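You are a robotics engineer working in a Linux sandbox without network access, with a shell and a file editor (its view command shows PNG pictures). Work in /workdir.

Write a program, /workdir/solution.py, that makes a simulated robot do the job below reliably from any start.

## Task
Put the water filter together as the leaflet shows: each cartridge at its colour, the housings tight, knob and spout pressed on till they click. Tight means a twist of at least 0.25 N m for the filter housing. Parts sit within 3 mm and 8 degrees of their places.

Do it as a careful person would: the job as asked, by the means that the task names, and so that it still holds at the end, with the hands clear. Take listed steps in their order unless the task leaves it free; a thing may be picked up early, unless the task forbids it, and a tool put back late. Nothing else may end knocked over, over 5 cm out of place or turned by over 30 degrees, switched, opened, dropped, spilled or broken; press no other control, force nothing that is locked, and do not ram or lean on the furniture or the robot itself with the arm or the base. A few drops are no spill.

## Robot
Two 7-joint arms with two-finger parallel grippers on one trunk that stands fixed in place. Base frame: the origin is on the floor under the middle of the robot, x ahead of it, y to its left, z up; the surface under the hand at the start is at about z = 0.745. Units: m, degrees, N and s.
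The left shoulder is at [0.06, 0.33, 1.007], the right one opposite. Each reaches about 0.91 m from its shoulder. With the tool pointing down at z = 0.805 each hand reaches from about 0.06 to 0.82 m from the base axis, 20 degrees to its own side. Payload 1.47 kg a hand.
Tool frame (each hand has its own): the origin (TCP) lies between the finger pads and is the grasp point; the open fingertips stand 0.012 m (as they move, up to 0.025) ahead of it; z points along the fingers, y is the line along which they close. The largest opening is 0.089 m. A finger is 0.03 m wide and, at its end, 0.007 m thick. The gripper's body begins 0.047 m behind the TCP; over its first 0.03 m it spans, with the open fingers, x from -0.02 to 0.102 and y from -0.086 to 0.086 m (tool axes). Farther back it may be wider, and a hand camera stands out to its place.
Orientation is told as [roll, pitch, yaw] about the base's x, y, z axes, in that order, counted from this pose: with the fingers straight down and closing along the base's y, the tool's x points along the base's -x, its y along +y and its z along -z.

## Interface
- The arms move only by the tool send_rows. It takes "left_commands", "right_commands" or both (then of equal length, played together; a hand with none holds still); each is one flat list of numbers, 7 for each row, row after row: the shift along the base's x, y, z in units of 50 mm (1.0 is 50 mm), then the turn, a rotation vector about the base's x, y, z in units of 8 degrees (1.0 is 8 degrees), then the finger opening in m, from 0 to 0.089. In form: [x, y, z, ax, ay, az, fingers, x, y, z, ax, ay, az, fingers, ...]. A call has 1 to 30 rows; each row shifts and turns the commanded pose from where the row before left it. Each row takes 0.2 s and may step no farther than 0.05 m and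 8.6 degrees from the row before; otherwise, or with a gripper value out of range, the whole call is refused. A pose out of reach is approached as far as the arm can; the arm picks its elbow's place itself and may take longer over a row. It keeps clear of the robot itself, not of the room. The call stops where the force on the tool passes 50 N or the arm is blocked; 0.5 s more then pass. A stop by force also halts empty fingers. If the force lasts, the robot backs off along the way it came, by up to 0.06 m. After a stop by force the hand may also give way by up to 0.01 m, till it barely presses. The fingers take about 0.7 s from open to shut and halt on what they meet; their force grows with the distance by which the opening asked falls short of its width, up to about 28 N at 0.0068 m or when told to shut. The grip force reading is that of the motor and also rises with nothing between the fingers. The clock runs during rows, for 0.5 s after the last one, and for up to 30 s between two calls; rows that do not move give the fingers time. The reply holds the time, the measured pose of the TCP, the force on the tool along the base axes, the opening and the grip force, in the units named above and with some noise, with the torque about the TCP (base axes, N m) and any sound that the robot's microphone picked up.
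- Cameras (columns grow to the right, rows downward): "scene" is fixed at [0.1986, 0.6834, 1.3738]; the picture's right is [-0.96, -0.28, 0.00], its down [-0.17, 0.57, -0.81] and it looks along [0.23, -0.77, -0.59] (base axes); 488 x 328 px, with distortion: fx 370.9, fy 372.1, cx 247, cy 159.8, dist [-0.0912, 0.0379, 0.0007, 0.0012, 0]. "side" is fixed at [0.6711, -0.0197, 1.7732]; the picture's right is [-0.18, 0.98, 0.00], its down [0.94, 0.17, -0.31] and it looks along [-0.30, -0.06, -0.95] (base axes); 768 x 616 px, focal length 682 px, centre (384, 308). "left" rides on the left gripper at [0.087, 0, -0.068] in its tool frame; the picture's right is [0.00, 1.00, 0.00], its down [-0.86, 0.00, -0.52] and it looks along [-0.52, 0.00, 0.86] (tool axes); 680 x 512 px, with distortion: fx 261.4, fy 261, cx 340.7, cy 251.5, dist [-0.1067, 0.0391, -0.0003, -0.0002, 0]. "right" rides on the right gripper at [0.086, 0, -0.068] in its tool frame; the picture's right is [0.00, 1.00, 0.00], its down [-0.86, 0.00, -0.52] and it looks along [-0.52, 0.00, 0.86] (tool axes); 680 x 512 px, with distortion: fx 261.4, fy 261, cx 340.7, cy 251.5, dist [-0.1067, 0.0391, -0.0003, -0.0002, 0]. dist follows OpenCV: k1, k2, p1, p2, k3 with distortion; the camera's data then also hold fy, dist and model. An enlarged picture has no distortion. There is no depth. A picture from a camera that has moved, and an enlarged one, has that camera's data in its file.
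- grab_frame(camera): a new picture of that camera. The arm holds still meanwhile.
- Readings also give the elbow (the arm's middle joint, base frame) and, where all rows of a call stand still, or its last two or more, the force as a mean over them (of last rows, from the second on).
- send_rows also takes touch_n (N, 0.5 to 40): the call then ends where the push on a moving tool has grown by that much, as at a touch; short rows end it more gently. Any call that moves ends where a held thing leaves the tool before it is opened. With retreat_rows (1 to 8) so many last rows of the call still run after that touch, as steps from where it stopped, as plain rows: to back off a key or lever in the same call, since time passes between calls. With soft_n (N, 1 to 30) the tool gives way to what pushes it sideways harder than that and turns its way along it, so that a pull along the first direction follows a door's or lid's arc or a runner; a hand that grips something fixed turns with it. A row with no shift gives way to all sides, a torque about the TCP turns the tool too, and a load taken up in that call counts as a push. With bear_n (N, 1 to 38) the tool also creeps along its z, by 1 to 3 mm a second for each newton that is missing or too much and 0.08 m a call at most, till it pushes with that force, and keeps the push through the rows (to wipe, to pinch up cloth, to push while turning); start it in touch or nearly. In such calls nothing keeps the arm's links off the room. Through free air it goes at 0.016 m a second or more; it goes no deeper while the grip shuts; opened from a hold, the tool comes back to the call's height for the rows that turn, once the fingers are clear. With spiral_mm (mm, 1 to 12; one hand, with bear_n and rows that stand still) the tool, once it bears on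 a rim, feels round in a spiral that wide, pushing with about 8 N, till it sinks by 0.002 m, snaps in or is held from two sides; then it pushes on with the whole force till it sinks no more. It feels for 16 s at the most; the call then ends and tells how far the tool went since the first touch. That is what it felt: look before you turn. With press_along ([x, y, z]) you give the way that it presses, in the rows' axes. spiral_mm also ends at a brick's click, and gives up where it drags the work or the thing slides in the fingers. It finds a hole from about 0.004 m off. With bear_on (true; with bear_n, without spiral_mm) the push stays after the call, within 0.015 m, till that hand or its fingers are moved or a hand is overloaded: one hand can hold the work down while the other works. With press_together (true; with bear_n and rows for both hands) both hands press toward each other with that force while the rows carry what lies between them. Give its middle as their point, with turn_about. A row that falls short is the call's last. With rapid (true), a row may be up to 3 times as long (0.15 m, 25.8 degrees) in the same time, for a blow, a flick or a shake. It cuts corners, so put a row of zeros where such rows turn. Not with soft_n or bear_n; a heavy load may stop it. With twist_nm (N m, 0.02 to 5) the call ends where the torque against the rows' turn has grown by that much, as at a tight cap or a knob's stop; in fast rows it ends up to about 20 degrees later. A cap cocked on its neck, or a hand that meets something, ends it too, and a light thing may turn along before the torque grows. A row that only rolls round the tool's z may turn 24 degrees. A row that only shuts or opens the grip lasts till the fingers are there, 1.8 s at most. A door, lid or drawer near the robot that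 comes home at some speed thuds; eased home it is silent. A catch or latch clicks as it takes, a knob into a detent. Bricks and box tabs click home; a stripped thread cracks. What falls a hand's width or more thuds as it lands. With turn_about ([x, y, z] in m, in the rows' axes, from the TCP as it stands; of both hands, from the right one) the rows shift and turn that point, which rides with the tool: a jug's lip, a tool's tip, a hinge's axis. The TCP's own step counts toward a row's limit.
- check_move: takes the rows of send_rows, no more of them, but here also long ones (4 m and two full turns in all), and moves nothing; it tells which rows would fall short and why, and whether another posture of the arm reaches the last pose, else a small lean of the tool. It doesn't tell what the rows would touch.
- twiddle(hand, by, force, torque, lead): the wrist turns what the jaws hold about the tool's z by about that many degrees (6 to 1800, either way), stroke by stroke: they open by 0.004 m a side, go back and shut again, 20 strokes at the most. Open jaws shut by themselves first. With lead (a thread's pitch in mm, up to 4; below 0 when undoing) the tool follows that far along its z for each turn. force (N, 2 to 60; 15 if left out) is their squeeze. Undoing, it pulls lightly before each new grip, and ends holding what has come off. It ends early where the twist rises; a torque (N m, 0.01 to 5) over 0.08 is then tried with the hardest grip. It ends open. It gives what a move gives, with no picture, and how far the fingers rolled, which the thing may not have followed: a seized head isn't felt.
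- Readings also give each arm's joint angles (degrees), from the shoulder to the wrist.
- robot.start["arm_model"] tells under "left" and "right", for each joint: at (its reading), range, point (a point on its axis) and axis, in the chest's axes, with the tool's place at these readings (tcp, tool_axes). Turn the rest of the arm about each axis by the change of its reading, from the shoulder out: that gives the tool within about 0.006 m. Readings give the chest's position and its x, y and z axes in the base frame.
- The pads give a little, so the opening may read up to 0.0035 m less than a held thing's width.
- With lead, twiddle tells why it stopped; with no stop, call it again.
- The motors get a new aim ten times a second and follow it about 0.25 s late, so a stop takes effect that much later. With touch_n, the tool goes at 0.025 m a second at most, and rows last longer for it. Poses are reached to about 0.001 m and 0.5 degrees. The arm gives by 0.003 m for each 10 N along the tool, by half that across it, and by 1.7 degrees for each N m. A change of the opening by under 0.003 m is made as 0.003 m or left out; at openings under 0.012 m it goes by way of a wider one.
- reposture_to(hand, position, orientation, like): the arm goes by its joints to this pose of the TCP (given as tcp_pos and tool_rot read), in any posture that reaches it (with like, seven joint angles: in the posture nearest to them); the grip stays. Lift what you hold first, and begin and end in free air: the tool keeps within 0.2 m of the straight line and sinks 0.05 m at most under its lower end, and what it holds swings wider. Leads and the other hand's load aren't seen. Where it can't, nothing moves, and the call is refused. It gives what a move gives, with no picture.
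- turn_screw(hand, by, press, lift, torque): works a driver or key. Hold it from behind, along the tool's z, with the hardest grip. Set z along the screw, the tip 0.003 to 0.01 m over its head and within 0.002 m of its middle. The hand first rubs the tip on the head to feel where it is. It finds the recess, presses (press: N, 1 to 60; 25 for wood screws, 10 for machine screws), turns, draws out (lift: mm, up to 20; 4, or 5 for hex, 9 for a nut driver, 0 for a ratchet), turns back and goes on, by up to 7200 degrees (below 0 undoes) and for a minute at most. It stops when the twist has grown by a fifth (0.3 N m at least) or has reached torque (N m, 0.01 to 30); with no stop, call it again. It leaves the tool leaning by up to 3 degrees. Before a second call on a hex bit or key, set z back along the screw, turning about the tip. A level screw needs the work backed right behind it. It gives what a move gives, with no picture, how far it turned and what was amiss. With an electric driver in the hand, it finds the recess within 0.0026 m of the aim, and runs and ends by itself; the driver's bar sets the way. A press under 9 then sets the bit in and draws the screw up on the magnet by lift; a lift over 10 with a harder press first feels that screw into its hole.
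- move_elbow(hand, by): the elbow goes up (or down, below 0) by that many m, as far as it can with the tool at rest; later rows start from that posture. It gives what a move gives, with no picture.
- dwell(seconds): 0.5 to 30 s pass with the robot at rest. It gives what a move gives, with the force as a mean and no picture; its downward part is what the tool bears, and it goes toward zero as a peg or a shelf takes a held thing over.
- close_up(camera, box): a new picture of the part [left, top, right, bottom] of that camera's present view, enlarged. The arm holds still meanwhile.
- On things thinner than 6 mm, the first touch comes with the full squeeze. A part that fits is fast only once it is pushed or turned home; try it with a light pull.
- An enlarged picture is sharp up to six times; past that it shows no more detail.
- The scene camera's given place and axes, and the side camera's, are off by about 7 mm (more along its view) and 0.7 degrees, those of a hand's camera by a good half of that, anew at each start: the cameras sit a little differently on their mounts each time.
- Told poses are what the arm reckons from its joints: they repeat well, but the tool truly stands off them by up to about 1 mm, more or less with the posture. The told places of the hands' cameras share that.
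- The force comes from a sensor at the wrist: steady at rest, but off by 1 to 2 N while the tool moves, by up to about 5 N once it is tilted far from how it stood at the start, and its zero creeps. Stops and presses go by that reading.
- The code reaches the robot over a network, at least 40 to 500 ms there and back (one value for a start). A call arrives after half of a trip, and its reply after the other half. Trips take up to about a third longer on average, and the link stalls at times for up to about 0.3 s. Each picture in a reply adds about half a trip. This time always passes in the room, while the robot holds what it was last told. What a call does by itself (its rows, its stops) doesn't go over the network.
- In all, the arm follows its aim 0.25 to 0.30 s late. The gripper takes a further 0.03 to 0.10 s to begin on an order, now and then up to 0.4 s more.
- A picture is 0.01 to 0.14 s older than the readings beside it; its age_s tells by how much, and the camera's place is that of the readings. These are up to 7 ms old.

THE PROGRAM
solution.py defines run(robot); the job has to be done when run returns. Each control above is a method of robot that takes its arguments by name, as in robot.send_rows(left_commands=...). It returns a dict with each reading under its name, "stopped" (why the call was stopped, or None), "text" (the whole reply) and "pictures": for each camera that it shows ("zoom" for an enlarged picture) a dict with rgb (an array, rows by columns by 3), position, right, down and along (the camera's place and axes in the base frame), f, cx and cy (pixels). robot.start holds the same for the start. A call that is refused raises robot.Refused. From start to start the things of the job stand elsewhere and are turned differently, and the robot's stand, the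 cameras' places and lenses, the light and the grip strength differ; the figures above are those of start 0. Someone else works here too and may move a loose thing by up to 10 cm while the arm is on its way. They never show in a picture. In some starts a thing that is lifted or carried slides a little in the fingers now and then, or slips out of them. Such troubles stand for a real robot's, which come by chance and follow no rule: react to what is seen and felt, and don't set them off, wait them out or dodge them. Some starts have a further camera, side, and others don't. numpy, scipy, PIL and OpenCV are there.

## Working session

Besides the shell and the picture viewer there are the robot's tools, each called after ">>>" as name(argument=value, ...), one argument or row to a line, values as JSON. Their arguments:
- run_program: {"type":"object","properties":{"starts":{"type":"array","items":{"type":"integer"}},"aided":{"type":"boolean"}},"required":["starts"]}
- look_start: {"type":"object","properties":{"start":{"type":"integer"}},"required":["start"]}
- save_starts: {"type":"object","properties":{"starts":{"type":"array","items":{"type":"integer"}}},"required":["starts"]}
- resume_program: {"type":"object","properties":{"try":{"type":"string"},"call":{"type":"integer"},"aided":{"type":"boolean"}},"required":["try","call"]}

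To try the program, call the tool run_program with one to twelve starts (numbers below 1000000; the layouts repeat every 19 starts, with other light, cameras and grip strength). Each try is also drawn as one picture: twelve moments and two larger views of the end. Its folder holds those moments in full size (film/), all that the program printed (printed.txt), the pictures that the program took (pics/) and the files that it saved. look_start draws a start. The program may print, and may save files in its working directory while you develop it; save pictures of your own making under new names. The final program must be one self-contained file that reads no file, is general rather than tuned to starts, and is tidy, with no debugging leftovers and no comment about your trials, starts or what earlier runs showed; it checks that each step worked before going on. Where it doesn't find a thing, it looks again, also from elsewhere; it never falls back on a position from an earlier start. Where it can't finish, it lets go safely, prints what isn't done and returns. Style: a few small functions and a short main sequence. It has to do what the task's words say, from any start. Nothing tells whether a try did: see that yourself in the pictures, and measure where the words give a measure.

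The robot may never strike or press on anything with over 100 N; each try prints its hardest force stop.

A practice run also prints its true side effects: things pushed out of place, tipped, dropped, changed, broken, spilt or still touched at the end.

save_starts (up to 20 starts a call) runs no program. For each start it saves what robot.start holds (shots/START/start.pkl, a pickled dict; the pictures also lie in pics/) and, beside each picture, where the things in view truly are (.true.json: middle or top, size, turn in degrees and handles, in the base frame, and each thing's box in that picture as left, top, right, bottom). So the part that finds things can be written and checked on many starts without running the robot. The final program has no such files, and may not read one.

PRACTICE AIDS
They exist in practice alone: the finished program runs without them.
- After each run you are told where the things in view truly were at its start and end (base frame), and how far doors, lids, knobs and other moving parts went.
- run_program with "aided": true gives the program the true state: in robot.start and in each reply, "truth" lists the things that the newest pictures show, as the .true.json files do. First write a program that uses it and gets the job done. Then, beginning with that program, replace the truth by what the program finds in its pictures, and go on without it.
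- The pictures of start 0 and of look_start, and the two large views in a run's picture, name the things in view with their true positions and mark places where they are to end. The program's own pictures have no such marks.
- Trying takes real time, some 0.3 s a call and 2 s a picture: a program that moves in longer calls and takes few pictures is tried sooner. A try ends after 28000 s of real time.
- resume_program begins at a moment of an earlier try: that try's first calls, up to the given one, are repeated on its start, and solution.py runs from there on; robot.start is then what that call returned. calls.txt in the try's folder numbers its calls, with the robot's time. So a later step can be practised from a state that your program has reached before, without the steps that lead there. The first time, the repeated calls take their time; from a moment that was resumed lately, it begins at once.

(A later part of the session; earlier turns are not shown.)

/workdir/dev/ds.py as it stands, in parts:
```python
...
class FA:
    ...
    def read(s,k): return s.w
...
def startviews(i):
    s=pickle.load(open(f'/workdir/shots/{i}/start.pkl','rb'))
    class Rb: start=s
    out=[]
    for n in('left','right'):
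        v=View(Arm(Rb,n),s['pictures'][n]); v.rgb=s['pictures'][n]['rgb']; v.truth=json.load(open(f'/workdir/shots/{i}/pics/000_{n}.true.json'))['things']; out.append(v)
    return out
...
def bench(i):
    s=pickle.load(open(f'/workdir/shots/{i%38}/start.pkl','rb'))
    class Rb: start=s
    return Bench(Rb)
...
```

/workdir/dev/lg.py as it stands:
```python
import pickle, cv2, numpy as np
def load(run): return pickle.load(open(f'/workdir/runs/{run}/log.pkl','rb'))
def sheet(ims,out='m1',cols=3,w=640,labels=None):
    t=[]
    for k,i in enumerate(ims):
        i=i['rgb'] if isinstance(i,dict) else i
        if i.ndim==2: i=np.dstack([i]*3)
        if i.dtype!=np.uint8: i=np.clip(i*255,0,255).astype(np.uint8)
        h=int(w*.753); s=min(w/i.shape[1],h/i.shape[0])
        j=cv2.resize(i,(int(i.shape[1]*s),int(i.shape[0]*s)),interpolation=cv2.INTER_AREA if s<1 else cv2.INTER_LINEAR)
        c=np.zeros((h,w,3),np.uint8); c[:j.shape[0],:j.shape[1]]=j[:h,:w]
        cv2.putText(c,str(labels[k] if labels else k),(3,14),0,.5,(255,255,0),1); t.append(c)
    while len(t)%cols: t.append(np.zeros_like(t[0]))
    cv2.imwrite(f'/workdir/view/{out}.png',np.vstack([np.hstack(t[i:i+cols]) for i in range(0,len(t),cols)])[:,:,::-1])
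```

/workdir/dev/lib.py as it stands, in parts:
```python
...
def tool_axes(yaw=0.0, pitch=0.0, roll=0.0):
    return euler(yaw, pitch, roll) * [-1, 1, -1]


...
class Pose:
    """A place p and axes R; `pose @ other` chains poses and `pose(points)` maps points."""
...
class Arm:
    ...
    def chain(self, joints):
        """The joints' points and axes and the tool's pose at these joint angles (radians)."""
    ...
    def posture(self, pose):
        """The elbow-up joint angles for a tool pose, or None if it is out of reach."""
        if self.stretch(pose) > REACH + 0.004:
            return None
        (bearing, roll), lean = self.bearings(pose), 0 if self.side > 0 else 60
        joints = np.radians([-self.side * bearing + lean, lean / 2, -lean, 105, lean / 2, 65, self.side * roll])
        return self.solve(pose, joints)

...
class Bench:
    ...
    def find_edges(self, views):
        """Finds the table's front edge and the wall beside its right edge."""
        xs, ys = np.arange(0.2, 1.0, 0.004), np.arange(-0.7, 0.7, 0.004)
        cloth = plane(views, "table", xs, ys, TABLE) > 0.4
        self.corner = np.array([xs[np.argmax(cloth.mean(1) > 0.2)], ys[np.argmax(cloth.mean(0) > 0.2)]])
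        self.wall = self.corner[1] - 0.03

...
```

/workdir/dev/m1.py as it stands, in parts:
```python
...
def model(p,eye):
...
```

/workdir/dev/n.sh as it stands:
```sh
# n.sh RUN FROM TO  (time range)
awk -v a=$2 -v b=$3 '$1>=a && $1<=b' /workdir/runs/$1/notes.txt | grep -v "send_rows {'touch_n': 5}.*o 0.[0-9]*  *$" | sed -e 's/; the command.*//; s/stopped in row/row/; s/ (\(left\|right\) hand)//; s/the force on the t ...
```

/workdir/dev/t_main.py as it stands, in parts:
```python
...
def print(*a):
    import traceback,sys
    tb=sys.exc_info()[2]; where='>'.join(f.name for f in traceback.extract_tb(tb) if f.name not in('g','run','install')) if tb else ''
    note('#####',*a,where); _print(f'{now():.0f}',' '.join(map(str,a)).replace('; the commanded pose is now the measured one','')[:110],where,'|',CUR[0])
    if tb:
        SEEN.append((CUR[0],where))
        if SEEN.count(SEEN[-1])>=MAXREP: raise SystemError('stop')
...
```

```bash
cd /workdir && sh dev/n.sh 016_start16 1143 1270; echo; sh dev/n.sh 016_start3 1139 1240; echo; sh dev/n.sh 016_start7 1120 1265
```

```text
1143 c491 fit check_seated v60 housing 0.75 d [-0.3 -0.7 0. ] r [0. 0. 0.] at [ 0.575 -0.1497 0.779 ]
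1143 c491 screw 
1143 c491 ===== knob-0.16
1143 c491 choose knob [ 0.469 -0.215 0.754] right tilt 12 roll -42 cpu 8.9
1161 c496 find_again True v61 [ 0.469 -0.2154 0.745 ] 0.89 0.88
1171 c503 seize 0.0257 [0.0053 0.0003 0.0317]
1180 c507 fit line_up v62 knob 0.80 d [ 0.5 0.6 -0.1] r [ 0.3 -0.3 0.1] at [ 0.5506 -0.2267 0.8064]
1180 c507 fit line_up v62 manifold 0.87 d [-1.3 0.1 0. ] r [0. 0. 0.1] at [ 0.5752 -0.0642 0.775 ]
1190 c512 r {'touch_n': 4} [ 0.5491 -0.2295 0.8081] F [0.2 0.3 1.2] o 0.0257 row 17: TOUCH
1192 c513 r {'bear_n': 15} [ 0.5493 -0.2294 0.8079] F [-5.8 0.6 14.6] o 0.0257 
1192 c513 lower [ 0.4 -0.3 0.7]
1196 c516 fit check_seated v63 knob 0.83 d [0.5 0.6 0. ] r [ 0. 0. -0.] at [ 0.5496 -0.2265 0.775 ]
1196 c516 put 
1196 c516 choose knob [ 0.55 -0.227 0.784] right tilt 12 roll 20 cpu 2.9
1210 c521 fit check_seated v64 knob 0.87 d [-0.6 -1.5 0. ] r [ 0. 0. -0.] at [ 0.549 -0.2281 0.775 ]
1214 c523 r {'touch_n': 3} [ 0.548 -0.2284 0.823 ] F [0.4 0.1 1. ] o 0.0 row 10: TOUCH
1218 c526 r {} [ 0.5481 -0.2286 0.8227] F [-1.8 0.2 8.1] o 0.0 
1219 c527 r {} [ 0.5481 -0.2287 0.8226] F [-2.8 0.4 10.4] o 0.0 
1220 c528 r {} [ 0.547 -0.2294 0.8216] F [-4.5 0.6 13.5] o 0.0 
1221 c529 r {} [ 0.547 -0.2293 0.8216] F [-5.7 -0.7 15.3] o 0.0 
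1222 c530 r {} [ 0.5469 -0.2293 0.8216] F [-4.8 -0.1 17. ] o 0.0 
1223 c531 r {} [ 0.5469 -0.2294 0.8216] F [-4.2 0.5 18.3] o 0.0 
1225 c532 r {} [ 0.5469 -0.2294 0.8216] F [-4.9 0.7 20.6] o 0.0 
1226 c533 r {} [ 0.5468 -0.2293 0.8215] F [-4.3 0.3 23.8] o 0.0 
1227 c534 r {} [ 0.5468 -0.2293 0.8215] F [-4.7 0.1 26.1] o 0.0 
1228 c535 r {} [ 0.5469 -0.2294 0.8215] F [-5.5 0.2 28.3] o 0.0 
1229 c536 r {} [ 0.5468 -0.2294 0.8215] F [-4.8 1.1 29.7] o 0.0 
1230 c537 r {} [ 0.5469 -0.2294 0.8215] F [-5.7 1.1 32.1] o 0.0 
1232 c538 r {} [ 0.5467 -0.2293 0.8215] F [-4.5 0.8 35.3] o 0.0 
1233 c539 r {} [ 0.5468 -0.2294 0.8214] F [-5.3 1. 37.3] o 0.0 
1234 c540 r {} [ 0.5467 -0.2294 0.8215] F [-4.5 1.6 39. ] o 0.0 
1235 c541 r {} [ 0.5466 -0.2293 0.8214] F [-4.3 0.6 40.8] o 0.0 
1236 c542 r {} [ 0.5467 -0.2293 0.8214] F [-5. 0.5 43. ] o 0.0 
1238 c543 r {} [ 0.5467 -0.2293 0.8214] F [-5.4 1.5 46.9] o 0.0 
1239 c544 ##### Trouble: it does not click press
1263 c559 stock v65 [('spo', 0.73, -0.147, 0.832, 1)]
1263 c559 ===== knob-0.16
1263 c559 choose knob [ 0.549 -0.228 0.784] right tilt 12 roll -107 cpu 2.7

1139 c547 fit check_seated v72 housing 0.75 d [-1. -1.4 0. ] r [ 0. 0. -0.1] at [ 5.748e-01 -2.000e-04 7.790e-01]
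1139 c547 screw 
1139 c547 ===== knob-0.16
1139 c547 choose knob [ 0.466 -0.089 0.754] left tilt 12 roll -41 cpu 11.2
1165 c554 find_again True v73 [ 0.4658 -0.0884 0.745 ] 0.90 0.90
1174 c561 seize 0.026 [0.0056 0.0004 0.0313]
1183 c565 fit line_up v74 knob 0.85 d [ 0.1 -0.4 0.1] r [-0.1 -0. 0. ] at [ 0.5491 -0.079 0.8072]
1183 c565 fit line_up v74 manifold 0.97 d [-0.3 1.2 0. ] r [0. 0. 0.3] at [0.5755 0.0853 0.775 ]
1188 c570 fit line_up v75 knob 0.85 d [-0. -0. 0.] r [-0. -0. 0.] at [ 0.5498 -0.0779 0.8077]
1188 c570 fit line_up v75 manifold 0.89 d [-0.2 0.3 0. ] r [0. 0. 0.2] at [0.5753 0.0856 0.775 ]
1192 c575 fit line_up v76 knob 0.85 d [-0. -0. 0.] r [-0. -0. 0.] at [ 0.5497 -0.0778 0.8062]
1192 c575 fit line_up v76 manifold 0.95 d [-0.1 -0.2 0. ] r [0. 0. 0.1] at [0.5753 0.0855 0.775 ]
1200 c580 l {'touch_n': 4} [ 0.5491 -0.0786 0.8162] F [-0.4 1.4 0.2] o 0.026 row 14: TOUCH
1203 c581 l {'bear_n': 15} [ 0.549 -0.079 0.8078] F [-7.7 7.1 14.4] o 0.026 
1203 c581 lower [-0.2 -0.6 1.1]
1206 c584 fit check_seated v77 knob 0.83 d [0.9 0.3 0. ] r [ 0. 0. -0.] at [ 0.5508 -0.0773 0.775 ]
1206 c584 put 
1206 c584 choose knob [ 0.551 -0.077 0.784] right tilt 12 roll 3 cpu 4.6
1223 c591 fit check_seated v78 knob 0.86 d [-1.7 -1.2 0. ] r [ 0. 0. -0.] at [ 0.5491 -0.0786 0.775 ]
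1227 c593 r {'touch_n': 3} [ 0.5475 -0.0787 0.8229] F [-0.5 -0.6 -0.9] o 0.0 row 11: TOUCH
1232 c597 r {} [ 0.5477 -0.0787 0.8225] F [-4.2 -1.4 9.2] o 0.0 
1233 c598 r {} [ 0.547 -0.0792 0.8219] F [-3.8 -1.5 9.8] o 0.0 
1234 c599 r {} [ 0.547 -0.0794 0.8217] F [-5.2 -1.8 11.2] o 0.0 
1235 c600 r {} [ 0.5468 -0.0794 0.8216] F [-4. -1.2 12.7] o 0.0 
1236 c601 r {} [ 0.5472 -0.0787 0.8216] F [-3.5 -0.2 14.1] o 0.0 snap
1237 c603 fit check_seated v79 knob 0.85 d [-0.2 0.4 0. ] r [0. 0. 0.] at [ 0.5489 -0.0781 0.775 ]
1237 c603 press 
1237 c603 ===== spou-0.16
1237 c603 choose spout [ 0.675 -0.018 0.832] right tilt 12 roll -16 cpu 0.1

1120 c490 fit check_seated v65 housing 0.81 d [0.2 0.1 0. ] r [0. 0. 0.] at [5.756e-01 5.000e-04 7.790e-01]
1120 c490 screw 
1120 c490 ===== knob-0.16
1120 c490 choose knob [ 0.422 -0.157 0.754] right tilt 12 roll 5 cpu 6.3
1141 c497 find_again True v66 [ 0.4218 -0.159 0.745 ] 0.93 0.93
1150 c504 seize 0.0255 [-0.0057 -0.0002 0.0309]
1159 c508 fit line_up v67 knob 0.92 d [-0.1 0. -0.1] r [ 0.4 -0.6 -0. ] at [ 0.5491 -0.0797 0.8059]
1159 c508 fit line_up v67 manifold 0.87 d [-0.6 0.5 0. ] r [0. 0. 0.] at [0.5755 0.0848 0.775 ]
1164 c513 fit line_up v68 knob 0.85 d [-0.1 -0. -0.1] r [ 0. 0.1 -0. ] at [ 0.5481 -0.0784 0.8061]
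1164 c513 fit line_up v68 manifold 0.87 d [ 0. -0. 0.] r [0. 0. 0.] at [0.5755 0.0847 0.775 ]
1173 c518 r {'touch_n': 4} [ 0.5487 -0.0788 0.8078] F [ 0.2 -0.4 0.1] o 0.0255 row 18: TOUCH
1176 c519 r {'bear_n': 15} [ 0.5491 -0.0786 0.8074] F [-6.9 -2.1 13.7] o 0.0255 
1176 c519 lower [0.3 0.1 0.8]
1180 c522 fit check_seated v69 knob 0.78 d [-0.1 -0.3 0. ] r [ 0. 0. -0.] at [ 0.5488 -0.0785 0.775 ]
1180 c522 put 
1180 c522 choose knob [ 0.549 -0.078 0.784] left tilt 12 roll -67 cpu 4.3
1200 c529 fit check_seated v70 knob 0.90 d [1.4 1.7 0. ] r [0. 0. 0.] at [ 0.5502 -0.0768 0.775 ]
1204 c531 l {'touch_n': 3} [ 0.5498 -0.0771 0.8238] F [0. 1.1 0.5] o 0.0 row 11: TOUCH
1210 c536 l {} [ 0.5498 -0.0792 0.8229] F [-1.6 -0.2 6.6] o 0.0 
1211 c537 l {} [ 0.5496 -0.0796 0.8225] F [-1.3 -0.1 8.3] o 0.0 
1212 c538 l {} [ 0.5496 -0.0796 0.8224] F [-1.9 0.5 9.9] o 0.0 
1213 c539 l {} [ 0.5497 -0.0796 0.8224] F [-2.6 1.2 11.3] o 0.0 
1214 c540 l {} [ 0.5497 -0.0796 0.8224] F [-3.3 1.8 12.8] o 0.0 
1215 c541 l {} [ 0.5498 -0.0795 0.8224] F [-3.1 1.1 14.9] o 0.0 
1216 c542 l {} [ 0.5496 -0.0795 0.8224] F [-2.6 1.9 16.4] o 0.0 
1217 c543 l {} [ 0.5496 -0.0795 0.8223] F [-3.1 2.6 17.9] o 0.0 
1218 c544 l {} [ 0.5496 -0.0795 0.8223] F [-3.8 3.1 19.3] o 0.0 
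1220 c545 l {} [ 0.5496 -0.0794 0.8223] F [-2.9 2. 19.7] o 0.0 
1221 c546 l {} [ 0.5496 -0.0794 0.8223] F [-3.9 2.6 21.3] o 0.0 
1222 c547 l {} [ 0.5496 -0.0794 0.8223] F [-4.1 4.3 24.2] o 0.0 
1223 c548 l {} [ 0.5495 -0.0794 0.8222] F [-3.8 3.5 24.9] o 0.0 
1224 c549 l {} [ 0.5495 -0.0793 0.8222] F [-4.4 4. 26.4] o 0.0 
1225 c550 l {} [ 0.5494 -0.0793 0.8222] F [-3.3 3. 26.9] o 0.0 
1226 c551 l {} [ 0.5494 -0.0793 0.8222] F [-4.3 3.6 28.5] o 0.0 
1228 c552 l {} [ 0.5494 -0.0793 0.8221] F [-4.4 5.1 31.3] o 0.0 
1229 c553 l {} [ 0.5492 -0.0793 0.822 ] F [-3.6 3.9 32. ] o 0.0 
1230 c554 l {} [ 0.5492 -0.0793 0.822 ] F [-4.3 4.5 33.4] o 0.0 
1231 c555 l {} [ 0.5492 -0.0792 0.822 ] F [-3.5 3.5 34.1] o 0.0 
1232 c556 l {} [ 0.5492 -0.0792 0.8219] F [-4.2 4.2 35.7] o 0.0 
1233 c557 l {} [ 0.5492 -0.0792 0.8219] F [-3.8 3.4 36.5] o 0.0 
1234 c558 l {} [ 0.5491 -0.0791 0.8219] F [-4.2 5. 39.3] o 0.0 
1236 c559 l {} [ 0.5491 -0.0791 0.8218] F [-3.6 4.2 40.3] o 0.0 
1237 c560 l {} [ 0.5491 -0.0791 0.8218] F [-4.2 4.8 41.7] o 0.0 
1238 c561 l {} [ 0.549 -0.079 0.8218] F [-3.3 3.6 42.5] o 0.0 
1239 c562 l {} [ 0.549 -0.079 0.8218] F [-4. 4.2 44.1] o 0.0 
1240 c563 l {} [ 0.5472 -0.0787 0.8224] F [-0.5 0.8 1.1] o 0.0 row 3: the force on the tool passed its limit at 50 N (the readings are from after the snap
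1240 c563 ##### Trouble: row 3: the force on the tool passed its limit at 50 N (the readings are from after the stop)
1264 c578 stock v71 [('spo', 0.699, -0.021, 0.832, 1)]
1264 c578 ===== knob-0.16
1264 c578 choose knob [ 0.55 -0.077 0.784] right tilt 12 roll 3 cpu 4.5
```

```bash
cd /workdir && ls runs/016_start16; cat runs/016_start16/printed.txt | tail -60
```

```text
calls.txt
film
film.png
log.pkl
more.pkl
notes.txt
pics
printed.txt
solution.py
1239 Trouble: it does not click press | knob-0.16
1314 Trouble: it does not click press | knob-0.16
```

```bash
cd /workdir && grep -B4 "#####" runs/016_start0/notes.txt | grep -v "send_rows {}" | cut -c1-190 | head -24; echo; grep -B3 "#####" runs/016_start12/notes.txt | grep -v "send_rows {}"| cut -c1-190 | head -24; echo; grep -B5 "#####" runs/016_start2/notes.txt | cut -c1-260; head -5 runs/016_start3/notes.txt | cut -c1-300; head -8 runs/016_start3/calls.txt | cut -c1-250
```

```text
369 c222   fit check_seated v33 ceramic c 0.88 d [1.4 0.5 0. ] r [0. 0. 0.] at [ 0.4266 -0.1005  0.787 ]
369 c222 put 
369 c222 ===== stop-sed
369 c222 choose stopper [ 0.542 -0.041  0.757] right tilt 0 roll -1 cpu 1.6
378 c227 ##### Trouble: it is not where it was take>find_again
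--
636 c374    r send_rows {'touch_n': 5} [0.4266 0.0704 0.9316] F [ 0.4 -0.1  0.2] o 0.0681  
638 c375    r send_rows {'touch_n': 5} [0.4273 0.0713 0.9277] F [ 0.7 -0.2  0.1] o 0.0681  
715 c376    r twiddle {'by': 1440} [0.4256 0.0688 0.9209] F [0.4 0.  0.3] o 0.0729 the twist at the wrist rose to the torque asked for 
717 c379   fit check_seated v56 housing 0.78 d [-1.6 -2.7  0. ] r [ 0.   0.  -0.2] at [0.4254 0.068  0.779 ]
717 c379 ##### Trouble: it does not sit in its place screw>check_seated
--
1252 c589 ##### Trouble: it does not click press
--
1331 c642 ##### Trouble: it does not click press

627 c364 put 
627 c364 choose housing [0.576 0.071 0.857] left tilt 0 roll -3 cpu 0.0
640 c371   fit check_seated v53 housing 0.65 d [ 1.3 -2.8  0. ] r [ 0.   0.  -0.4] at [0.577  0.0683 0.7878]
640 c371 ##### Trouble: it does not sit in its place screw>check_seated
--
880 c450 put 
880 c450 choose housing [ 0.576 -0.016  0.857] right tilt 0 roll 18 cpu 0.1
892 c457   fit check_seated v64 housing 0.72 d [0.8 2.9 0. ] r [0.  0.  0.3] at [ 0.5764 -0.0135  0.7878]
892 c457 ##### Trouble: it does not sit in its place screw>check_seated
--
1122 c538 put 
1122 c538 choose housing [ 0.575 -0.101  0.857] right tilt 0 roll 26 cpu 0.0
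1134 c545   fit check_seated v76 housing 0.64 d [0.5 3.5 0. ] r [0.  0.  0.6] at [ 0.5759 -0.0978  0.7878]
1134 c545 ##### Trouble: it does not sit in its place screw>check_seated
--
1366 c640 ##### Trouble: it does not click press
--
1505 c718    r send_rows {'bear_n': 15, 'spiral_mm': 4} [ 0.6186 -0.2071  0.8223] F [ 0.1 -0.4  2.4] o 0.0  
1505 c718 lower [  8.1  -1.4 -77.9]
1509 c721   fit check_seated v100 spout 0.10 d [0.4 1.3 0. ] r [0.  0.  2.3] at [ 0.6077 -0.1736  0.775 ]
1509 c721 ##### Trouble: it does not sit in its place put>check_seated
1533 c736 stock v101 [('spo', 0.855, 0.469, 0.832, 1)]
1533 c736 ===== spou-0.16
1533 c736 ##### Trouble: no hand can get at it take>choose

877 c430 find_again True v55 [ 0.753  -0.3411  0.771 ] 0.72 0.38 0.48 0.25
885 c435    r send_rows {'touch_n': 5} [ 0.691  -0.3516  0.7878] F [-0.2  0.1 -0.1] o 0.0641  
886 c436    r send_rows {'touch_n': 5} [ 0.6922 -0.3535  0.7836] F [-0.2  0.4  0. ] o 0.0641  
888 c437 seize 0.049 [0.0617 0.     0.015 ]
892 c438 choose housing [0.42 0.   1.04] left tilt 35 roll 83 cpu 0.2
892 c439 ##### Trouble: it found no way there; nothing moved hand_over>travel>swing>call>call
--
949 c466 find_again True v60 [ 0.7533 -0.3401  0.771 ] 0.74 0.41 0.51 0.26
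956 c471    r send_rows {'touch_n': 5} [ 0.6914 -0.3511  0.7882] F [ 0.1  0.  -0.4] o 0.0637  
958 c472    r send_rows {'touch_n': 5} [ 0.6923 -0.3531  0.7838] F [ 0.2  0.1 -0.2] o 0.0637  
959 c473 seize 0.049 [0.0619 0.0004 0.0143]
964 c474 choose housing [0.42 0.   1.04] left tilt 35 roll 83 cpu 0.2
964 c475 ##### Trouble: it found no way there; nothing moved hand_over>travel>swing>call>call
6 c4    r reposture_to {} [ 0.4462 -0.1762  1.0354] F [0.  0.2 0. ] o 0.0116 stopped (right hand): the arm was blocked; the commanded pose is now the measured one 
6 c4 ##### Trouble: stopped (right hand): the arm was blocked; the commanded pose is now the measured one prepare>survey>swing
35 c24   fit calibrate v4 manifold 0.88 d [ 2.6  1.8 -4.3] r [-0.2  0.1  0.1] at [0.5726 0.0878 0.7707]
42 c28   fit calibrate v5 manifold 0.99 d [ 1.4  0.1 -4.2] r [-0.1 -0.2  2.1] at [0.5734 0.0821 0.7708]
49 c32   fit calibrate v6 manifold 0.89 d [-2.   0.4 -4.2] r [-0.  -0.3  0.1] at [0.578  0.0824 0.7708]
1 1.5 s send_rows
2 2.7 s send_rows
3 4.2 s send_rows
4 5.9 s reposture_to
5 7.2 s send_rows
6 8.0 s send_rows
7 8.9 s send_rows
8 11.8 s reposture_to
```

```bash
cd /workdir && python - <<'E'
import pickle,numpy as np
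for s in range(0,38):
    d=pickle.load(open(f'shots/{s}/start.pkl','rb'))
    print(s,d['left_tcp_pos'],d['right_tcp_pos'],d['right_tool_rot'],d['right_joint angles'],d['right_elbow']) if s<22 else None
E
cat dev/show.py | head -60
```

```text
0 [0.4591, 0.0592, 0.9874] [0.3681, -0.3445, 1.1028] [0.0, 0.0, -0.1] [-56.5, -42.9, 33.9, 122.8, 22.4, 94.5, 151.6] [-0.0078, -0.1741, 1.2508]
1 [0.4207, 0.1921, 1.0852] [0.4043, -0.225, 1.0401] [0.1, 0.0, 0.0] [65.4, -31.2, -38.3, 126.8, -18.9, 79.2, -144.9] [0.0407, -0.449, 1.2788]
2 [0.41, 0.2148, 1.0407] [0.4354, -0.157, 1.0301] [0.0, 0.0, 0.0] [55.9, -14.4, -27.8, 119.8, -7.0, 73.2, -149.2] [0.0651, -0.367, 1.3019]
3 [0.3458, 0.6104, 1.1079] [0.415, -0.2042, 1.0375] [0.0, -0.1, -0.1] [80.5, -33.0, -47.9, 124.1, -24.3, 80.3, -138.0] [0.077, -0.465, 1.2719]
4 [0.4443, 0.1293, 1.0168] [0.3899, -0.2489, 1.0865] [-0.1, 0.0, 0.0] [75.5, -41.0, -41.6, 121.2, -25.9, 91.7, -139.1] [0.0529, -0.4959, 1.2539]
5 [0.3846, 0.0749, 1.1004] [0.3874, -0.253, 1.0826] [0.0, 0.0, 0.1] [68.0, -38.4, -38.0, 122.8, -22.5, 89.3, -143.2] [0.0342, -0.481, 1.262]
6 [0.3704, 0.1291, 1.0762] [0.4176, -0.1997, 1.0792] [-0.1, 0.0, 0.0] [60.8, -23.4, -32.7, 117.3, -12.5, 82.9, -148.1] [0.0479, -0.4101, 1.293]
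7 [0.4091, 0.2168, 1.101] [0.4188, -0.1972, 1.0363] [0.0, 0.0, 0.0] [80.3, -30.8, -48.0, 123.3, -22.8, 79.3, -138.8] [0.078, -0.4551, 1.277]
8 [0.3739, 0.1178, 1.0727] [0.4332, -0.1632, 1.0202] [0.0, 0.0, 0.0] [59.4, -15.9, -31.5, 122.0, -8.7, 71.8, -148.4] [0.065, -0.3761, 1.3009]
9 [0.3479, 0.1798, 1.1083] [0.3604, -0.1527, 1.1032] [0.0, 0.0, 0.0] [65.0, -28.0, -25.5, 118.0, -11.7, 87.7, -137.4] [0.0401, -0.4262, 1.2882]
10 [0.3837, 0.0771, 1.0927] [0.4073, -0.3457, 1.0257] [0.0, -0.1, 0.1] [-61.1, -39.5, 44.5, 130.3, 26.8, 81.1, 151.6] [0.016, -0.1751, 1.2569]
11 [0.3751, 0.1131, 1.0739] [0.3868, -0.3234, 1.0788] [0.0, 0.0, 0.0] [58.3, -41.9, -38.5, 124.6, -24.6, 90.4, -152.5] [0.0011, -0.4879, 1.252]
12 [0.375, 0.113, 1.0674] [0.4049, -0.2235, 1.093] [0.0, -0.1, 0.0] [78.4, -35.4, -43.4, 117.2, -23.5, 90.0, -139.4] [0.067, -0.473, 1.2678]
13 [0.4292, 0.1724, 1.0494] [0.4271, -0.1777, 1.0366] [0.0, 0.0, 0.0] [43.0, -16.7, -17.9, 121.7, -5.3, 74.2, -152.8] [0.0449, -0.3672, 1.302]
14 [0.3708, 0.1253, 1.0905] [0.4293, -0.1735, 1.0218] [0.0, 0.0, 0.0] [42.6, -15.6, -17.5, 123.3, -5.0, 71.7, -152.7] [0.0477, -0.362, 1.3031]
15 [0.427, 0.1783, 1.0737] [0.4701, -0.2413, 1.0124] [-0.1, 0.0, -0.2] [70.0, -18.7, -51.3, 120.7, -15.3, 71.8, -154.7] [0.0771, -0.403, 1.295]
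16 [0.4022, 0.5377, 1.047] [0.3388, -0.1958, 1.1173] [0.0, 0.0, 0.0] [66.7, -37.1, -26.6, 120.5, -15.7, 93.4, -136.1] [0.0259, -0.4672, 1.269]
17 [0.4885, 0.0687, 0.9872] [0.3667, -0.2822, 1.1169] [-0.1, 0.0, 0.1] [55.6, -38.7, -29.9, 120.2, -18.3, 94.5, -150.1] [-0.002, -0.4669, 1.2641]
18 [0.3527, 0.1699, 1.1154] [0.3753, -0.1128, 1.0775] [0.1, 0.0, -0.1] [55.7, -19.6, -17.5, 117.5, -5.8, 81.3, -139.9] [0.0439, -0.381, 1.2999]
19 [0.384, 0.0768, 1.0851] [0.4272, -0.3192, 1.0075] [0.0, 0.0, 0.0] [-58.0, -34.7, 48.3, 129.9, 26.0, 76.3, 158.1] [0.0199, -0.192, 1.268]
20 [0.372, 0.1226, 1.1057] [0.4259, -0.1805, 1.009] [0.0, 0.0, 0.1] [65.4, -20.4, -37.9, 125.9, -13.1, 71.0, -146.4] [0.0631, -0.4012, 1.296]
21 [0.397, 0.2378, 1.0965] [0.4311, -0.1681, 1.0385] [0.0, 0.1, 0.0] [55.6, -16.5, -28.1, 120.0, -8.0, 74.9, -149.4] [0.059, -0.376, 1.3011]
# show.py RUN:VIEW ...   draws the views with their fits
from ds import *
import sys
SHP={s.name:s for s in list(KIT)+[MANIFOLD]}
def getview(run,k,cache={}):
    if run not in cache: cache[run]=load(run)
    L=cache[run]; k%=len(L); P=L[k]; P['rgb']=cv2.imdecode(P['jpg'],1)
    a=FA(P['p'],P['R'],P['opening'],P['arm']); a.mount=Pose(*P['mount']); a.doubt=.003
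    if k<12: a.mount=Pose(*pickle.load(open(f'/workdir/runs/{run}/more.pkl','rb'))['mounts'][P['arm']])
    v=View(a,P); v.rgb=P['rgb']; v.log=P; v.index=k; return v
if __name__=='__main__':
    ims=[];lab=[];w=500
    for x in sys.argv[1:]:
        if ':' not in x: w=int(x); continue
        run,k=x.split(':'); run=run.replace('_','_start') if 'start' not in run else run; v=getview(run,int(k)); F=v.log['fits'][:4]
        ims.append(draw(v,[Thing(SHP[f[0]],Pose(*f[2])) for f in F])); lab.append(f'{x} t{v.log["t"]:.0f} '+' '.join(f'{f[3]:.2f}' for f in F))
    sheet(ims,cols=min(3,len(ims)),w=w,labels=lab)
```

```bash
cd /workdir && cat dev/ds.py | head -70; grep -c . runs/016_start3/calls.txt; ls runs/016_start3/pics | head -3; python - <<'E'
import json,glob
d=json.load(open(sorted(glob.glob('shots/3/pics/*scene*.true.json'))[0]))
print(type(d)); 
for t in (d if isinstance(d,list) else d.get('things',d)): print(str(t)[:200])
E
```

```text
from lib import *
from lg import *
import json,glob
class FA:
    def __init__(s,p,R,w,name): s.pose=Pose(p,R); s.w=w; s.mount=CAMERA; s.doubt=.008; s.name=name
    def read(s,k): return s.w
def truth(i):
    T={}
    for j in (i%19,i%19+19):
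        for f in glob.glob(f'/workdir/shots/{j}/pics/*.true.json'):
            for t in json.load(open(f))['things']: T[(t['name'],round(t['centre'][0],2),round(t['centre'][1],2))]=t
    return list(T.values())
def startviews(i):
    s=pickle.load(open(f'/workdir/shots/{i}/start.pkl','rb'))
    class Rb: start=s
    out=[]
    for n in('left','right'):
        v=View(Arm(Rb,n),s['pictures'][n]); v.rgb=s['pictures'][n]['rgb']; v.truth=json.load(open(f'/workdir/shots/{i}/pics/000_{n}.true.json'))['things']; out.append(v)
    return out
def survey(run):
    out=[];arms={}
    for P in load(run):
        a=arms.setdefault(P['arm'],FA(P['p'],P['R'],P['opening'],P['arm'])); a.pose=Pose(P['p'],P['R']); a.w=P['opening']
        v=View(a,P); v.rgb=P['rgb']; v.truth=P.get('truth'); out.append(v)
    return out
def oldlog(run):
    out=[];arms={}
    for P in load(run):
        n=P['cam']; r=P['r']; a=arms.setdefault(n,FA((0,0,0),np.eye(3),0,n)); a.doubt=.003
        a.pose=Pose(r[n+'_tcp_pos'],tool_axes(*r[n+'_tool_rot'][::-1])); a.w=r[n+'_opening']
        v=View(a,P); v.rgb=P['rgb']; v.tag=P['tag']; v.truth=r.get('truth'); out.append(v)
    return out
def draw(v,things,reach=.001,others=()):
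    im=v.rgb.copy()
    if np.median(im)<70: im=np.clip(im*(90/np.median(im)),0,255).astype(np.uint8)
    for t in things:
        m=t.match(v,reach,others)
        if not m: continue
        _,p,px,n,f=m[0]
        u=v.project(t.pose(p)); m=np.abs(((u-px)*n).sum(1))
        for a,ok,mm in zip(u,f,m): cv2.circle(im,(int(a[0]*8),int(a[1]*8)),12,(255,255,0) if ok and mm<.0004 else (255,0,255),-1,cv2.LINE_AA,3)
    return im
def views(run,final=True):
    out=[];arms={}
    try: more=pickle.load(open(f'/workdir/runs/{run}/more.pkl','rb'))
    except Exception: more={}
    for P in load(run):
        P['rgb']=cv2.imdecode(P['jpg'],1)
        a=arms.setdefault(P['arm'],FA(P['p'],P['R'],P['opening'],P['arm'])); a.pose=Pose(P['p'],P['R']); a.w=P['opening']; a.mount=Pose(*P['mount']); a.doubt=.003
        v=View(a,P); v.rgb=P['rgb']; v.log=P; out.append(v)
    for n,m in more.get('mounts',{}).items(): arms[n].mount=Pose(*m)
    return out,more
def bench(i):
    s=pickle.load(open(f'/workdir/shots/{i%38}/start.pkl','rb'))
    class Rb: start=s
    return Bench(Rb)
def topmap(b,extra=()):
    im=np.zeros((560,900,3),np.uint8); f=lambda p:(int((.7-p[1])/.0015),int((1.05-p[0])/.0015))
    for P,c in [(b.clutter,(1,1,1))]+[(t.pose(t.shape.cloud),(.3,1,.3)) for t in b.loose+b.fitted]+[(e,(1,.3,.3)) for e in extra]:
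        for p in P[np.argsort(P[:,2])]: cv2.circle(im,f(p),2,tuple(float(x*min(255,60+(p[2]-TABLE)*1100)) for x in c),-1)
    cv2.line(im,f((0,b.wall)),f((1.1,b.wall)),(255,0,0)); return im
634
000_left.json
000_left.png
000_right.json
<class 'dict'>
{'name': 'seal ring', 'centre': [0.477, 0.168, 0.758], 'size': [0.055, 0.055, 0.004], 'yaw': 6.0, 'tilt': 0, 'foot_top_z': [0.756, 0.76], 'box': [244, 212, 263, 228]}
{'name': 'sediment cartridge', 'centre': [0.718, 0.194, 0.792], 'size': [0.034, 0.034, 0.095], 'yaw': -158.0, 'tilt': 0, 'foot_top_z': [0.745, 0.84], 'box': [156, 183, 174, 215]}
{'name': 'cartridge stopper', 'centre': [0.653, 0.174, 0.757], 'size': [0.038, 0.038, 0.025], 'yaw': -144.0, 'tilt': 0, 'foot_top_z': [0.745, 0.77], 'box': [185, 201, 199, 213]}
{'name': 'seal ring', 'centre': [0.486, 0.081, 0.758], 'size': [0.055, 0.055, 0.004], 'yaw': 6.0, 'tilt': 0, 'foot_top_z': [0.756, 0.76], 'box': [250, 187, 269, 203]}
{'name': 'carbon cartridge', 'centre': [0.577, 0.323, 0.792], 'size': [0.034, 0.034, 0.095], 'yaw': 8.0, 'tilt': 0, 'foot_top_z': [0.745, 0.84], 'box': [187, 237, 205, 269]}
{'name': 'cartridge stopper', 'centre': [0.643, 0.385, 0.757], 'size': [0.038, 0.038, 0.025], 'yaw': -175.0, 'tilt': 0, 'foot_top_z': [0.745, 0.77], 'box': [156, 268, 171, 284]}
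{'name': 'seal ring', 'centre': [0.495, -0.005, 0.758], 'size': [0.055, 0.055, 0.004], 'yaw': 6.0, 'tilt': 0, 'foot_top_z': [0.756, 0.76], 'box': [255, 164, 274, 180]}
{'name': 'ceramic cartridge', 'centre': [0.697, 0.261, 0.792], 'size': [0.034, 0.034, 0.095], 'yaw': 114.0, 'tilt': 0, 'foot_top_z': [0.745, 0.84], 'box': [152, 204, 171, 236]}
{'name': 'cartridge stopper', 'centre': [0.761, 0.096, 0.757], 'size': [0.038, 0.038, 0.025], 'yaw': -70.0, 'tilt': 0, 'foot_top_z': [0.745, 0.77], 'box': [161, 173, 174, 183]}
{'name': 'filter housing', 'centre': [0.71, -0.192, 0.771], 'size': [0.054, 0.053, 0.14], 'yaw': -108.0, 'tilt': 91, 'foot_top_z': [0.743, 0.798], 'box': [195, 99, 238, 130]}
{'name': 'filter housing', 'centre': [0.723, -0.291, 0.771], 'size': [0.054, 0.053, 0.14], 'yaw': -86.0, 'tilt': 91, 'foot_top_z': [0.743, 0.798], 'box': [201, 86, 244, 106]}
{'name': 'filter housing', 'centre': [0.523, -0.26, 0.771], 'size': [0.054, 0.053, 0.14], 'yaw': 151.0, 'tilt': 91, 'foot_top_z': [0.743, 0.798], 'box': [256, 96, 296, 129]}
{'name': 'swan spout', 'centre': [0.678, -0.044, 0.835], 'size': [0.077, 0.021, 0.158], 'yaw': -81.0, 'tilt': 2, 'foot_top_z': [0.755, 0.916], 'box': [204, 106, 213, 160]}
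{'name': 'tap knob', 'centre': [0.466, -0.089, 0.755], 'size': [0.026, 0.026, 0.02], 'yaw': 60.0, 'tilt': 0, 'foot_top_z': [0.745, 0.765], 'box': [276, 150, 285, 161]}
{'name': 'brown studded roller', 'centre': [0.465, 0.585, 0.76], 'size': [0.039, 0.039, 0.03], 'yaw': -90.0, 'tilt': 0, 'foot_top_z': [0.745, 0.775]}
{'name': 'red studded roller', 'centre': [0.47, 0.66, 0.76], 'size': [0.039, 0.039, 0.03], 'yaw': -90.0, 'tilt': 0, 'foot_top_z': [0.745, 0.775]}
```

```bash
cd /workdir/dev && cat > t_sw.py <<'E'
from ds import *
for s in range(38):
    b=bench(s); V=startviews(s); a=b.arms[1]
    try: b.find_edges(V); w=b.wall
    except Exception as e: w=np.nan
    q0=np.radians(a.read('joint angles')); q1=a.posture(Pose((.6,-.2,1.09),tool_axes(-180,15)))
    out=[]
    for t in np.linspace(0,1,9):
        P,_,T=a.chain(q0+(q1-q0)*t); out.append((P[3][1],P[4][1],T.p[1],T.p[2]))
    out=np.array(out)
    print(s,'wall %.2f'%w,'elbow y',out[:,0].round(2)[:5],'tcp ymin %.2f zmin %.2f'%(out[:,2].min(),out[:,3].min()), np.degrees(q1).round() if s==0 else '') if s<19 else 0
E
python t_sw.py; python - <<'E'
import cv2,numpy as np
a=cv2.imread('/workdir/shots/3/pics/000_scene.png'); b=cv2.imread('/workdir/runs/016_start3/film/'+sorted(__import__('os').listdir('/workdir/runs/016_start3/film'))[0])
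print(a.shape,b.shape); cv2.imwrite('/workdir/dev/view/m1.png',b)
E
```

```text
0 wall -0.53 elbow y [-0.17 -0.24 -0.3  -0.34 -0.35] tcp ymin -0.34 zmin 1.02 [ 89.  28. -92.  96.  30.  71.  -6.]
1 wall -0.42 elbow y [-0.45 -0.42 -0.39 -0.36 -0.33] tcp ymin -0.22 zmin 1.00 
2 wall -0.42 elbow y [-0.37 -0.35 -0.33 -0.31 -0.29] tcp ymin -0.20 zmin 0.99 
3 wall -0.42 elbow y [-0.46 -0.43 -0.4  -0.36 -0.33] tcp ymin -0.21 zmin 1.01 
4 wall -0.48 elbow y [-0.5  -0.46 -0.43 -0.39 -0.35] tcp ymin -0.25 zmin 1.03 
5 wall -0.59 elbow y [-0.48 -0.45 -0.42 -0.38 -0.34] tcp ymin -0.25 zmin 1.02 
6 wall -0.47 elbow y [-0.41 -0.39 -0.36 -0.34 -0.31] tcp ymin -0.21 zmin 1.02 
7 wall -0.42 elbow y [-0.45 -0.42 -0.39 -0.36 -0.32] tcp ymin -0.21 zmin 1.01 
8 wall -0.48 elbow y [-0.38 -0.36 -0.34 -0.31 -0.29] tcp ymin -0.21 zmin 0.99 
9 wall -0.41 elbow y [-0.43 -0.4  -0.37 -0.34 -0.31] tcp ymin -0.20 zmin 1.02 
10 wall -0.53 elbow y [-0.17 -0.24 -0.3  -0.33 -0.35] tcp ymin -0.35 zmin 1.00 
11 wall -0.52 elbow y [-0.49 -0.46 -0.43 -0.4  -0.36] tcp ymin -0.32 zmin 1.02 
12 wall -0.53 elbow y [-0.47 -0.44 -0.41 -0.37 -0.33] tcp ymin -0.22 zmin 1.03 
13 wall -0.42 elbow y [-0.37 -0.35 -0.34 -0.32 -0.29] tcp ymin -0.21 zmin 0.99 
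14 wall -0.42 elbow y [-0.36 -0.35 -0.33 -0.31 -0.29] tcp ymin -0.21 zmin 0.98 
15 wall -0.43 elbow y [-0.4  -0.38 -0.35 -0.33 -0.3 ] tcp ymin -0.24 zmin 1.00 
16 wall -0.57 elbow y [-0.47 -0.44 -0.41 -0.37 -0.34] tcp ymin -0.20 zmin 1.02 
17 wall -0.57 elbow y [-0.47 -0.44 -0.41 -0.38 -0.35] tcp ymin -0.28 zmin 1.03 
18 wall -0.42 elbow y [-0.38 -0.36 -0.34 -0.32 -0.29] tcp ymin -0.20 zmin 1.01 
(328, 488, 3) (400, 640, 3)
```

View /workdir/dev/view/m1.png

```text
The path /workdir/dev/view/m1.png does not exist. Please provide a valid path.
```

View /workdir/shots/3/pics/000_scene.png

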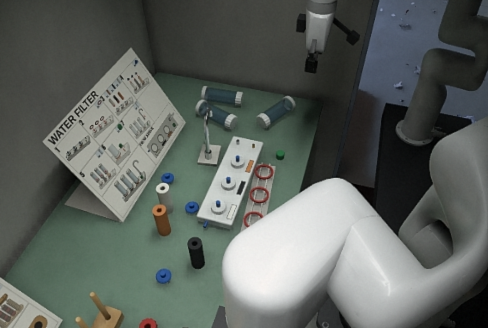

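```bash
cd /workdir && ls runs/016_start3/film | head -20; ls -d view dev/view 2>/dev/null; python - <<'E'
import cv2,os
f=sorted(os.listdir('/workdir/runs/016_start3/film'))
b=cv2.imread('/workdir/runs/016_start3/film/'+f[0]); cv2.imwrite('/workdir/view/m1.png',b)
E
cd dev; python - <<'E'
from ds import *
for s in (3,7,1,4,9):
    b=bench(s); V=startviews(s); a=b.arms[1]; b.find_edges(V)
    q0=np.radians(a.read('joint angles')); q1=a.posture(Pose((.6,-.2,1.09),tool_axes(-180,15)))
    print(s,b.corner,np.degrees(q0).round(),np.degrees(q1).round())
    for t in np.linspace(0,.5,6):
        P,_,T=a.chain(q0+(q1-q0)*t); print('  ',P[3].round(2),P[4].round(2),P[5].round(2),T.p.round(3))
    if s==7: break
E
```

```text
00_0s.png
01_33s.png
02_76s.png
03_135s.png
04_197s.png
05_276s.png
06_345s.png
07_481s.png
08_715s.png
09_918s.png
10_1137s.png
11_1286s.png
view
3 [ 0.376 -0.392] [  80.  -33.  -48.  124.  -24.   80. -138.] [ 89.  28. -92.  96.  30.  71.  -6.]
   [ 0.08 -0.46  1.27] [ 0.36 -0.25  1.28] [ 0.36 -0.25  1.28] [ 0.415 -0.204  1.037]
   [ 0.09 -0.44  1.28] [ 0.38 -0.25  1.28] [ 0.38 -0.25  1.28] [ 0.426 -0.201  1.026]
   [ 0.09 -0.41  1.29] [ 0.4  -0.25  1.27] [ 0.4  -0.25  1.27] [ 0.44  -0.2    1.017]
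   [ 0.1  -0.39  1.3 ] [ 0.42 -0.24  1.26] [ 0.42 -0.24  1.26] [ 0.456 -0.2    1.011]
   [ 0.11 -0.36  1.3 ] [ 0.43 -0.24  1.26] [ 0.43 -0.24  1.26] [ 0.475 -0.202  1.008]
   [ 0.11 -0.33  1.3 ] [ 0.45 -0.24  1.26] [ 0.45 -0.24  1.26] [ 0.495 -0.204  1.01 ]
7 [ 0.376 -0.392] [  80.  -31.  -48.  123.  -23.   79. -139.] [ 89.  28. -92.  96.  30.  71.  -6.]
   [ 0.08 -0.45  1.28] [ 0.36 -0.25  1.28] [ 0.36 -0.25  1.28] [ 0.419 -0.197  1.037]
   [ 0.09 -0.43  1.29] [ 0.38 -0.24  1.27] [ 0.38 -0.24  1.27] [ 0.431 -0.195  1.025]
   [ 0.09 -0.4   1.29] [ 0.4  -0.24  1.27] [ 0.4  -0.24  1.27] [ 0.445 -0.195  1.016]
   [ 0.1  -0.38  1.3 ] [ 0.42 -0.24  1.26] [ 0.42 -0.24  1.26] [ 0.461 -0.196  1.011]
   [ 0.11 -0.35  1.3 ] [ 0.44 -0.24  1.26] [ 0.44 -0.24  1.26] [ 0.479 -0.199  1.008]
   [ 0.11 -0.32  1.3 ] [ 0.45 -0.23  1.26] [ 0.45 -0.23  1.26] [ 0.499 -0.202  1.01 ]
```

View /workdir/view/m1.png

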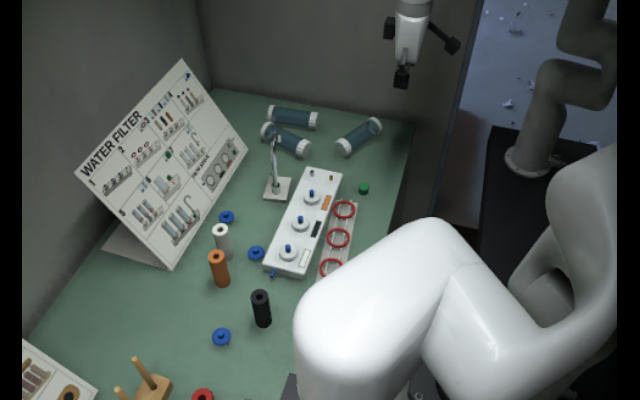

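```bash
cd /workdir && sh dev/n.sh 016_start2 855 965 200; cd dev; cat t_plan.py; python - <<'E'
from ds import *
b=bench(2)
print(b.arms[1].model['range'])
E
```

```text
861 c420 l twiddle {'by': 1440} [0.5753 0.0856 0.9208] F [-0.6 0.6 -0.5] o 0.0731 the twist at the wrist rose to the torque asked for 
863 c423 fit check_seated v54 housing 0.81 d [-0.3 0.6 0. ] r [0. 0. 0.1] at [0.5754 0.0849 0.779 ]
863 c423 screw 
863 c423 ===== hous-0.09
863 c423 choose housing [ 0.688 -0.364 0.771] right tilt 30 roll 11 cpu 0.3
877 c430 find_again True v55 [ 0.753 -0.3411 0.771 ] 0.72 0.38 0.48 0.25
888 c437 seize 0.049 [0.0617 0. 0.015 ]
892 c438 choose housing [0.42 0. 1.04] left tilt 35 roll 83 cpu 0.2
892 c439 ##### Trouble: it found no way there; nothing moved hand_over>travel>swing>call>call
904 c443 r {'touch_n': 4} [ 0.6926 -0.3528 0.7839] F [-0.3 0.3 0.8] o 0.049 row 23: TOUCH
930 c460 stock v56 [('hou', 0.688, -0.363, 0.771, 89), ('kno', 0.494, -0.112, 0.754, 0), ('spo', 0.737, 0.049, 0.832, 1)]
930 c460 ===== hous-0.09
930 c460 choose housing [ 0.688 -0.363 0.771] right tilt 30 roll 11 cpu 0.3
949 c466 find_again True v60 [ 0.7533 -0.3401 0.771 ] 0.74 0.41 0.51 0.26
959 c473 seize 0.049 [0.0619 0.0004 0.0143]
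964 c474 choose housing [0.42 0. 1.04] left tilt 35 roll 83 cpu 0.2
964 c475 ##### Trouble: it found no way there; nothing moved hand_over>travel>swing>call>call
from ds import *
import sys,time,t_det
from t_det import SH
def from_truth(i):
    b=bench(i); T=truth(i); U={}
    for t in T: U[(t['name'],round(t['centre'][0]/.03+.37),round(t['centre'][1]/.03+.37))]=t
    T=list(U.values()); m=json.load(open('man.json'))[str(i)]
    b.manifold=Thing(MANIFOLD,Pose((*m,.775))); b.wall=min(b.manifold.pose.p[1]-.52,-.415)
    cl=[b.manifold.pose(grid((-0.05,0.05),(-0.195,0.125),(-0.028,0),step=0.005))]
    for t in T:
        c=np.array(t['centre'])
        if t['name'] in SH:
            sh=SH[t['name']][0]
            if sh is SPOUT: R=euler(t['yaw'],2); p=np.r_[c[:2]-.0285*R[:2,0],.755]
            elif t['tilt']>45: R=euler(t['yaw'],90); p=c-.07*R[:,2]
            else: R=np.eye(3); p=np.r_[c[:2],t['foot_top_z'][0]]
            th=Thing(sh,Pose(p,R))
            if not any(o.shape is sh and np.linalg.norm(o.middle-th.middle)<.02 for o in b.loose): b.loose.append(th)
    b.clutter=np.vstack(cl); return b
def seats(b):
    m=b.manifold
    for p in BOSSES: yield Seat(RING,m,(*p,.0232),.01)
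    for p,sh in zip(BOSSES,CARTRIDGES.values()): yield Seat(sh,m,(*p,.012),.018)
    for p in BOSSES: yield Seat(STOPPER,m,(*p,.1005),.007)
    for p in BOSSES: yield Seat(HOUSING,m,(*p,.0128),.113)
    yield Seat(KNOB,m,(*KNOB_PIN,0),.012); yield Seat(SPOUT,m,(*SPOUT_PIN,0),.016,-90)
if __name__=='__main__':
  for i in map(int,sys.argv[1:]):
    b=from_truth(i); o=f'{i}:'; t0=time.time()
    for s in seats(b):
        C=[t for t in b.loose if t.shape is s.shape]
        if not C: o+=' '+s.shape.name[:3]+'?'; continue
        t=min(C,key=lambda t:np.linalg.norm(t.middle-s.pose.p))
        try:
            a,g,G=choose(b,t,GRIPS[t.shape],b.arms,s); c=stance(b,a,t,g.hold,g.opening,b.obstacles(t))[0]; d=s.stance(b,a,g.hold,g.opening,t)[0]
            o+=f' {t.shape.name[:3]}{a.name[0].upper()}{angle((t.pose@G).axis,-UP):.0f}:{c:.0f}/{d:.0f}'
        except Trouble as e: o+=f' {t.shape.name[:3]}FAIL'
        b.loose.remove(t); t.pose=s.pose; b.fitted.append(t)
        if t.shape in PUSHES:
            try: choose(b,t,PUSHES[t.shape],b.arms)
            except Trouble: o+=' PUSHFAIL'
    print(o,f'{time.time()-t0:.0f}s',flush=True)
[[-175.  175.]
 [-116.  118.]
 [-175.  175.]
 [  -3.  181.]
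 [-175.  175.]
 [ -95.  178.]
 [-175.  175.]]
```

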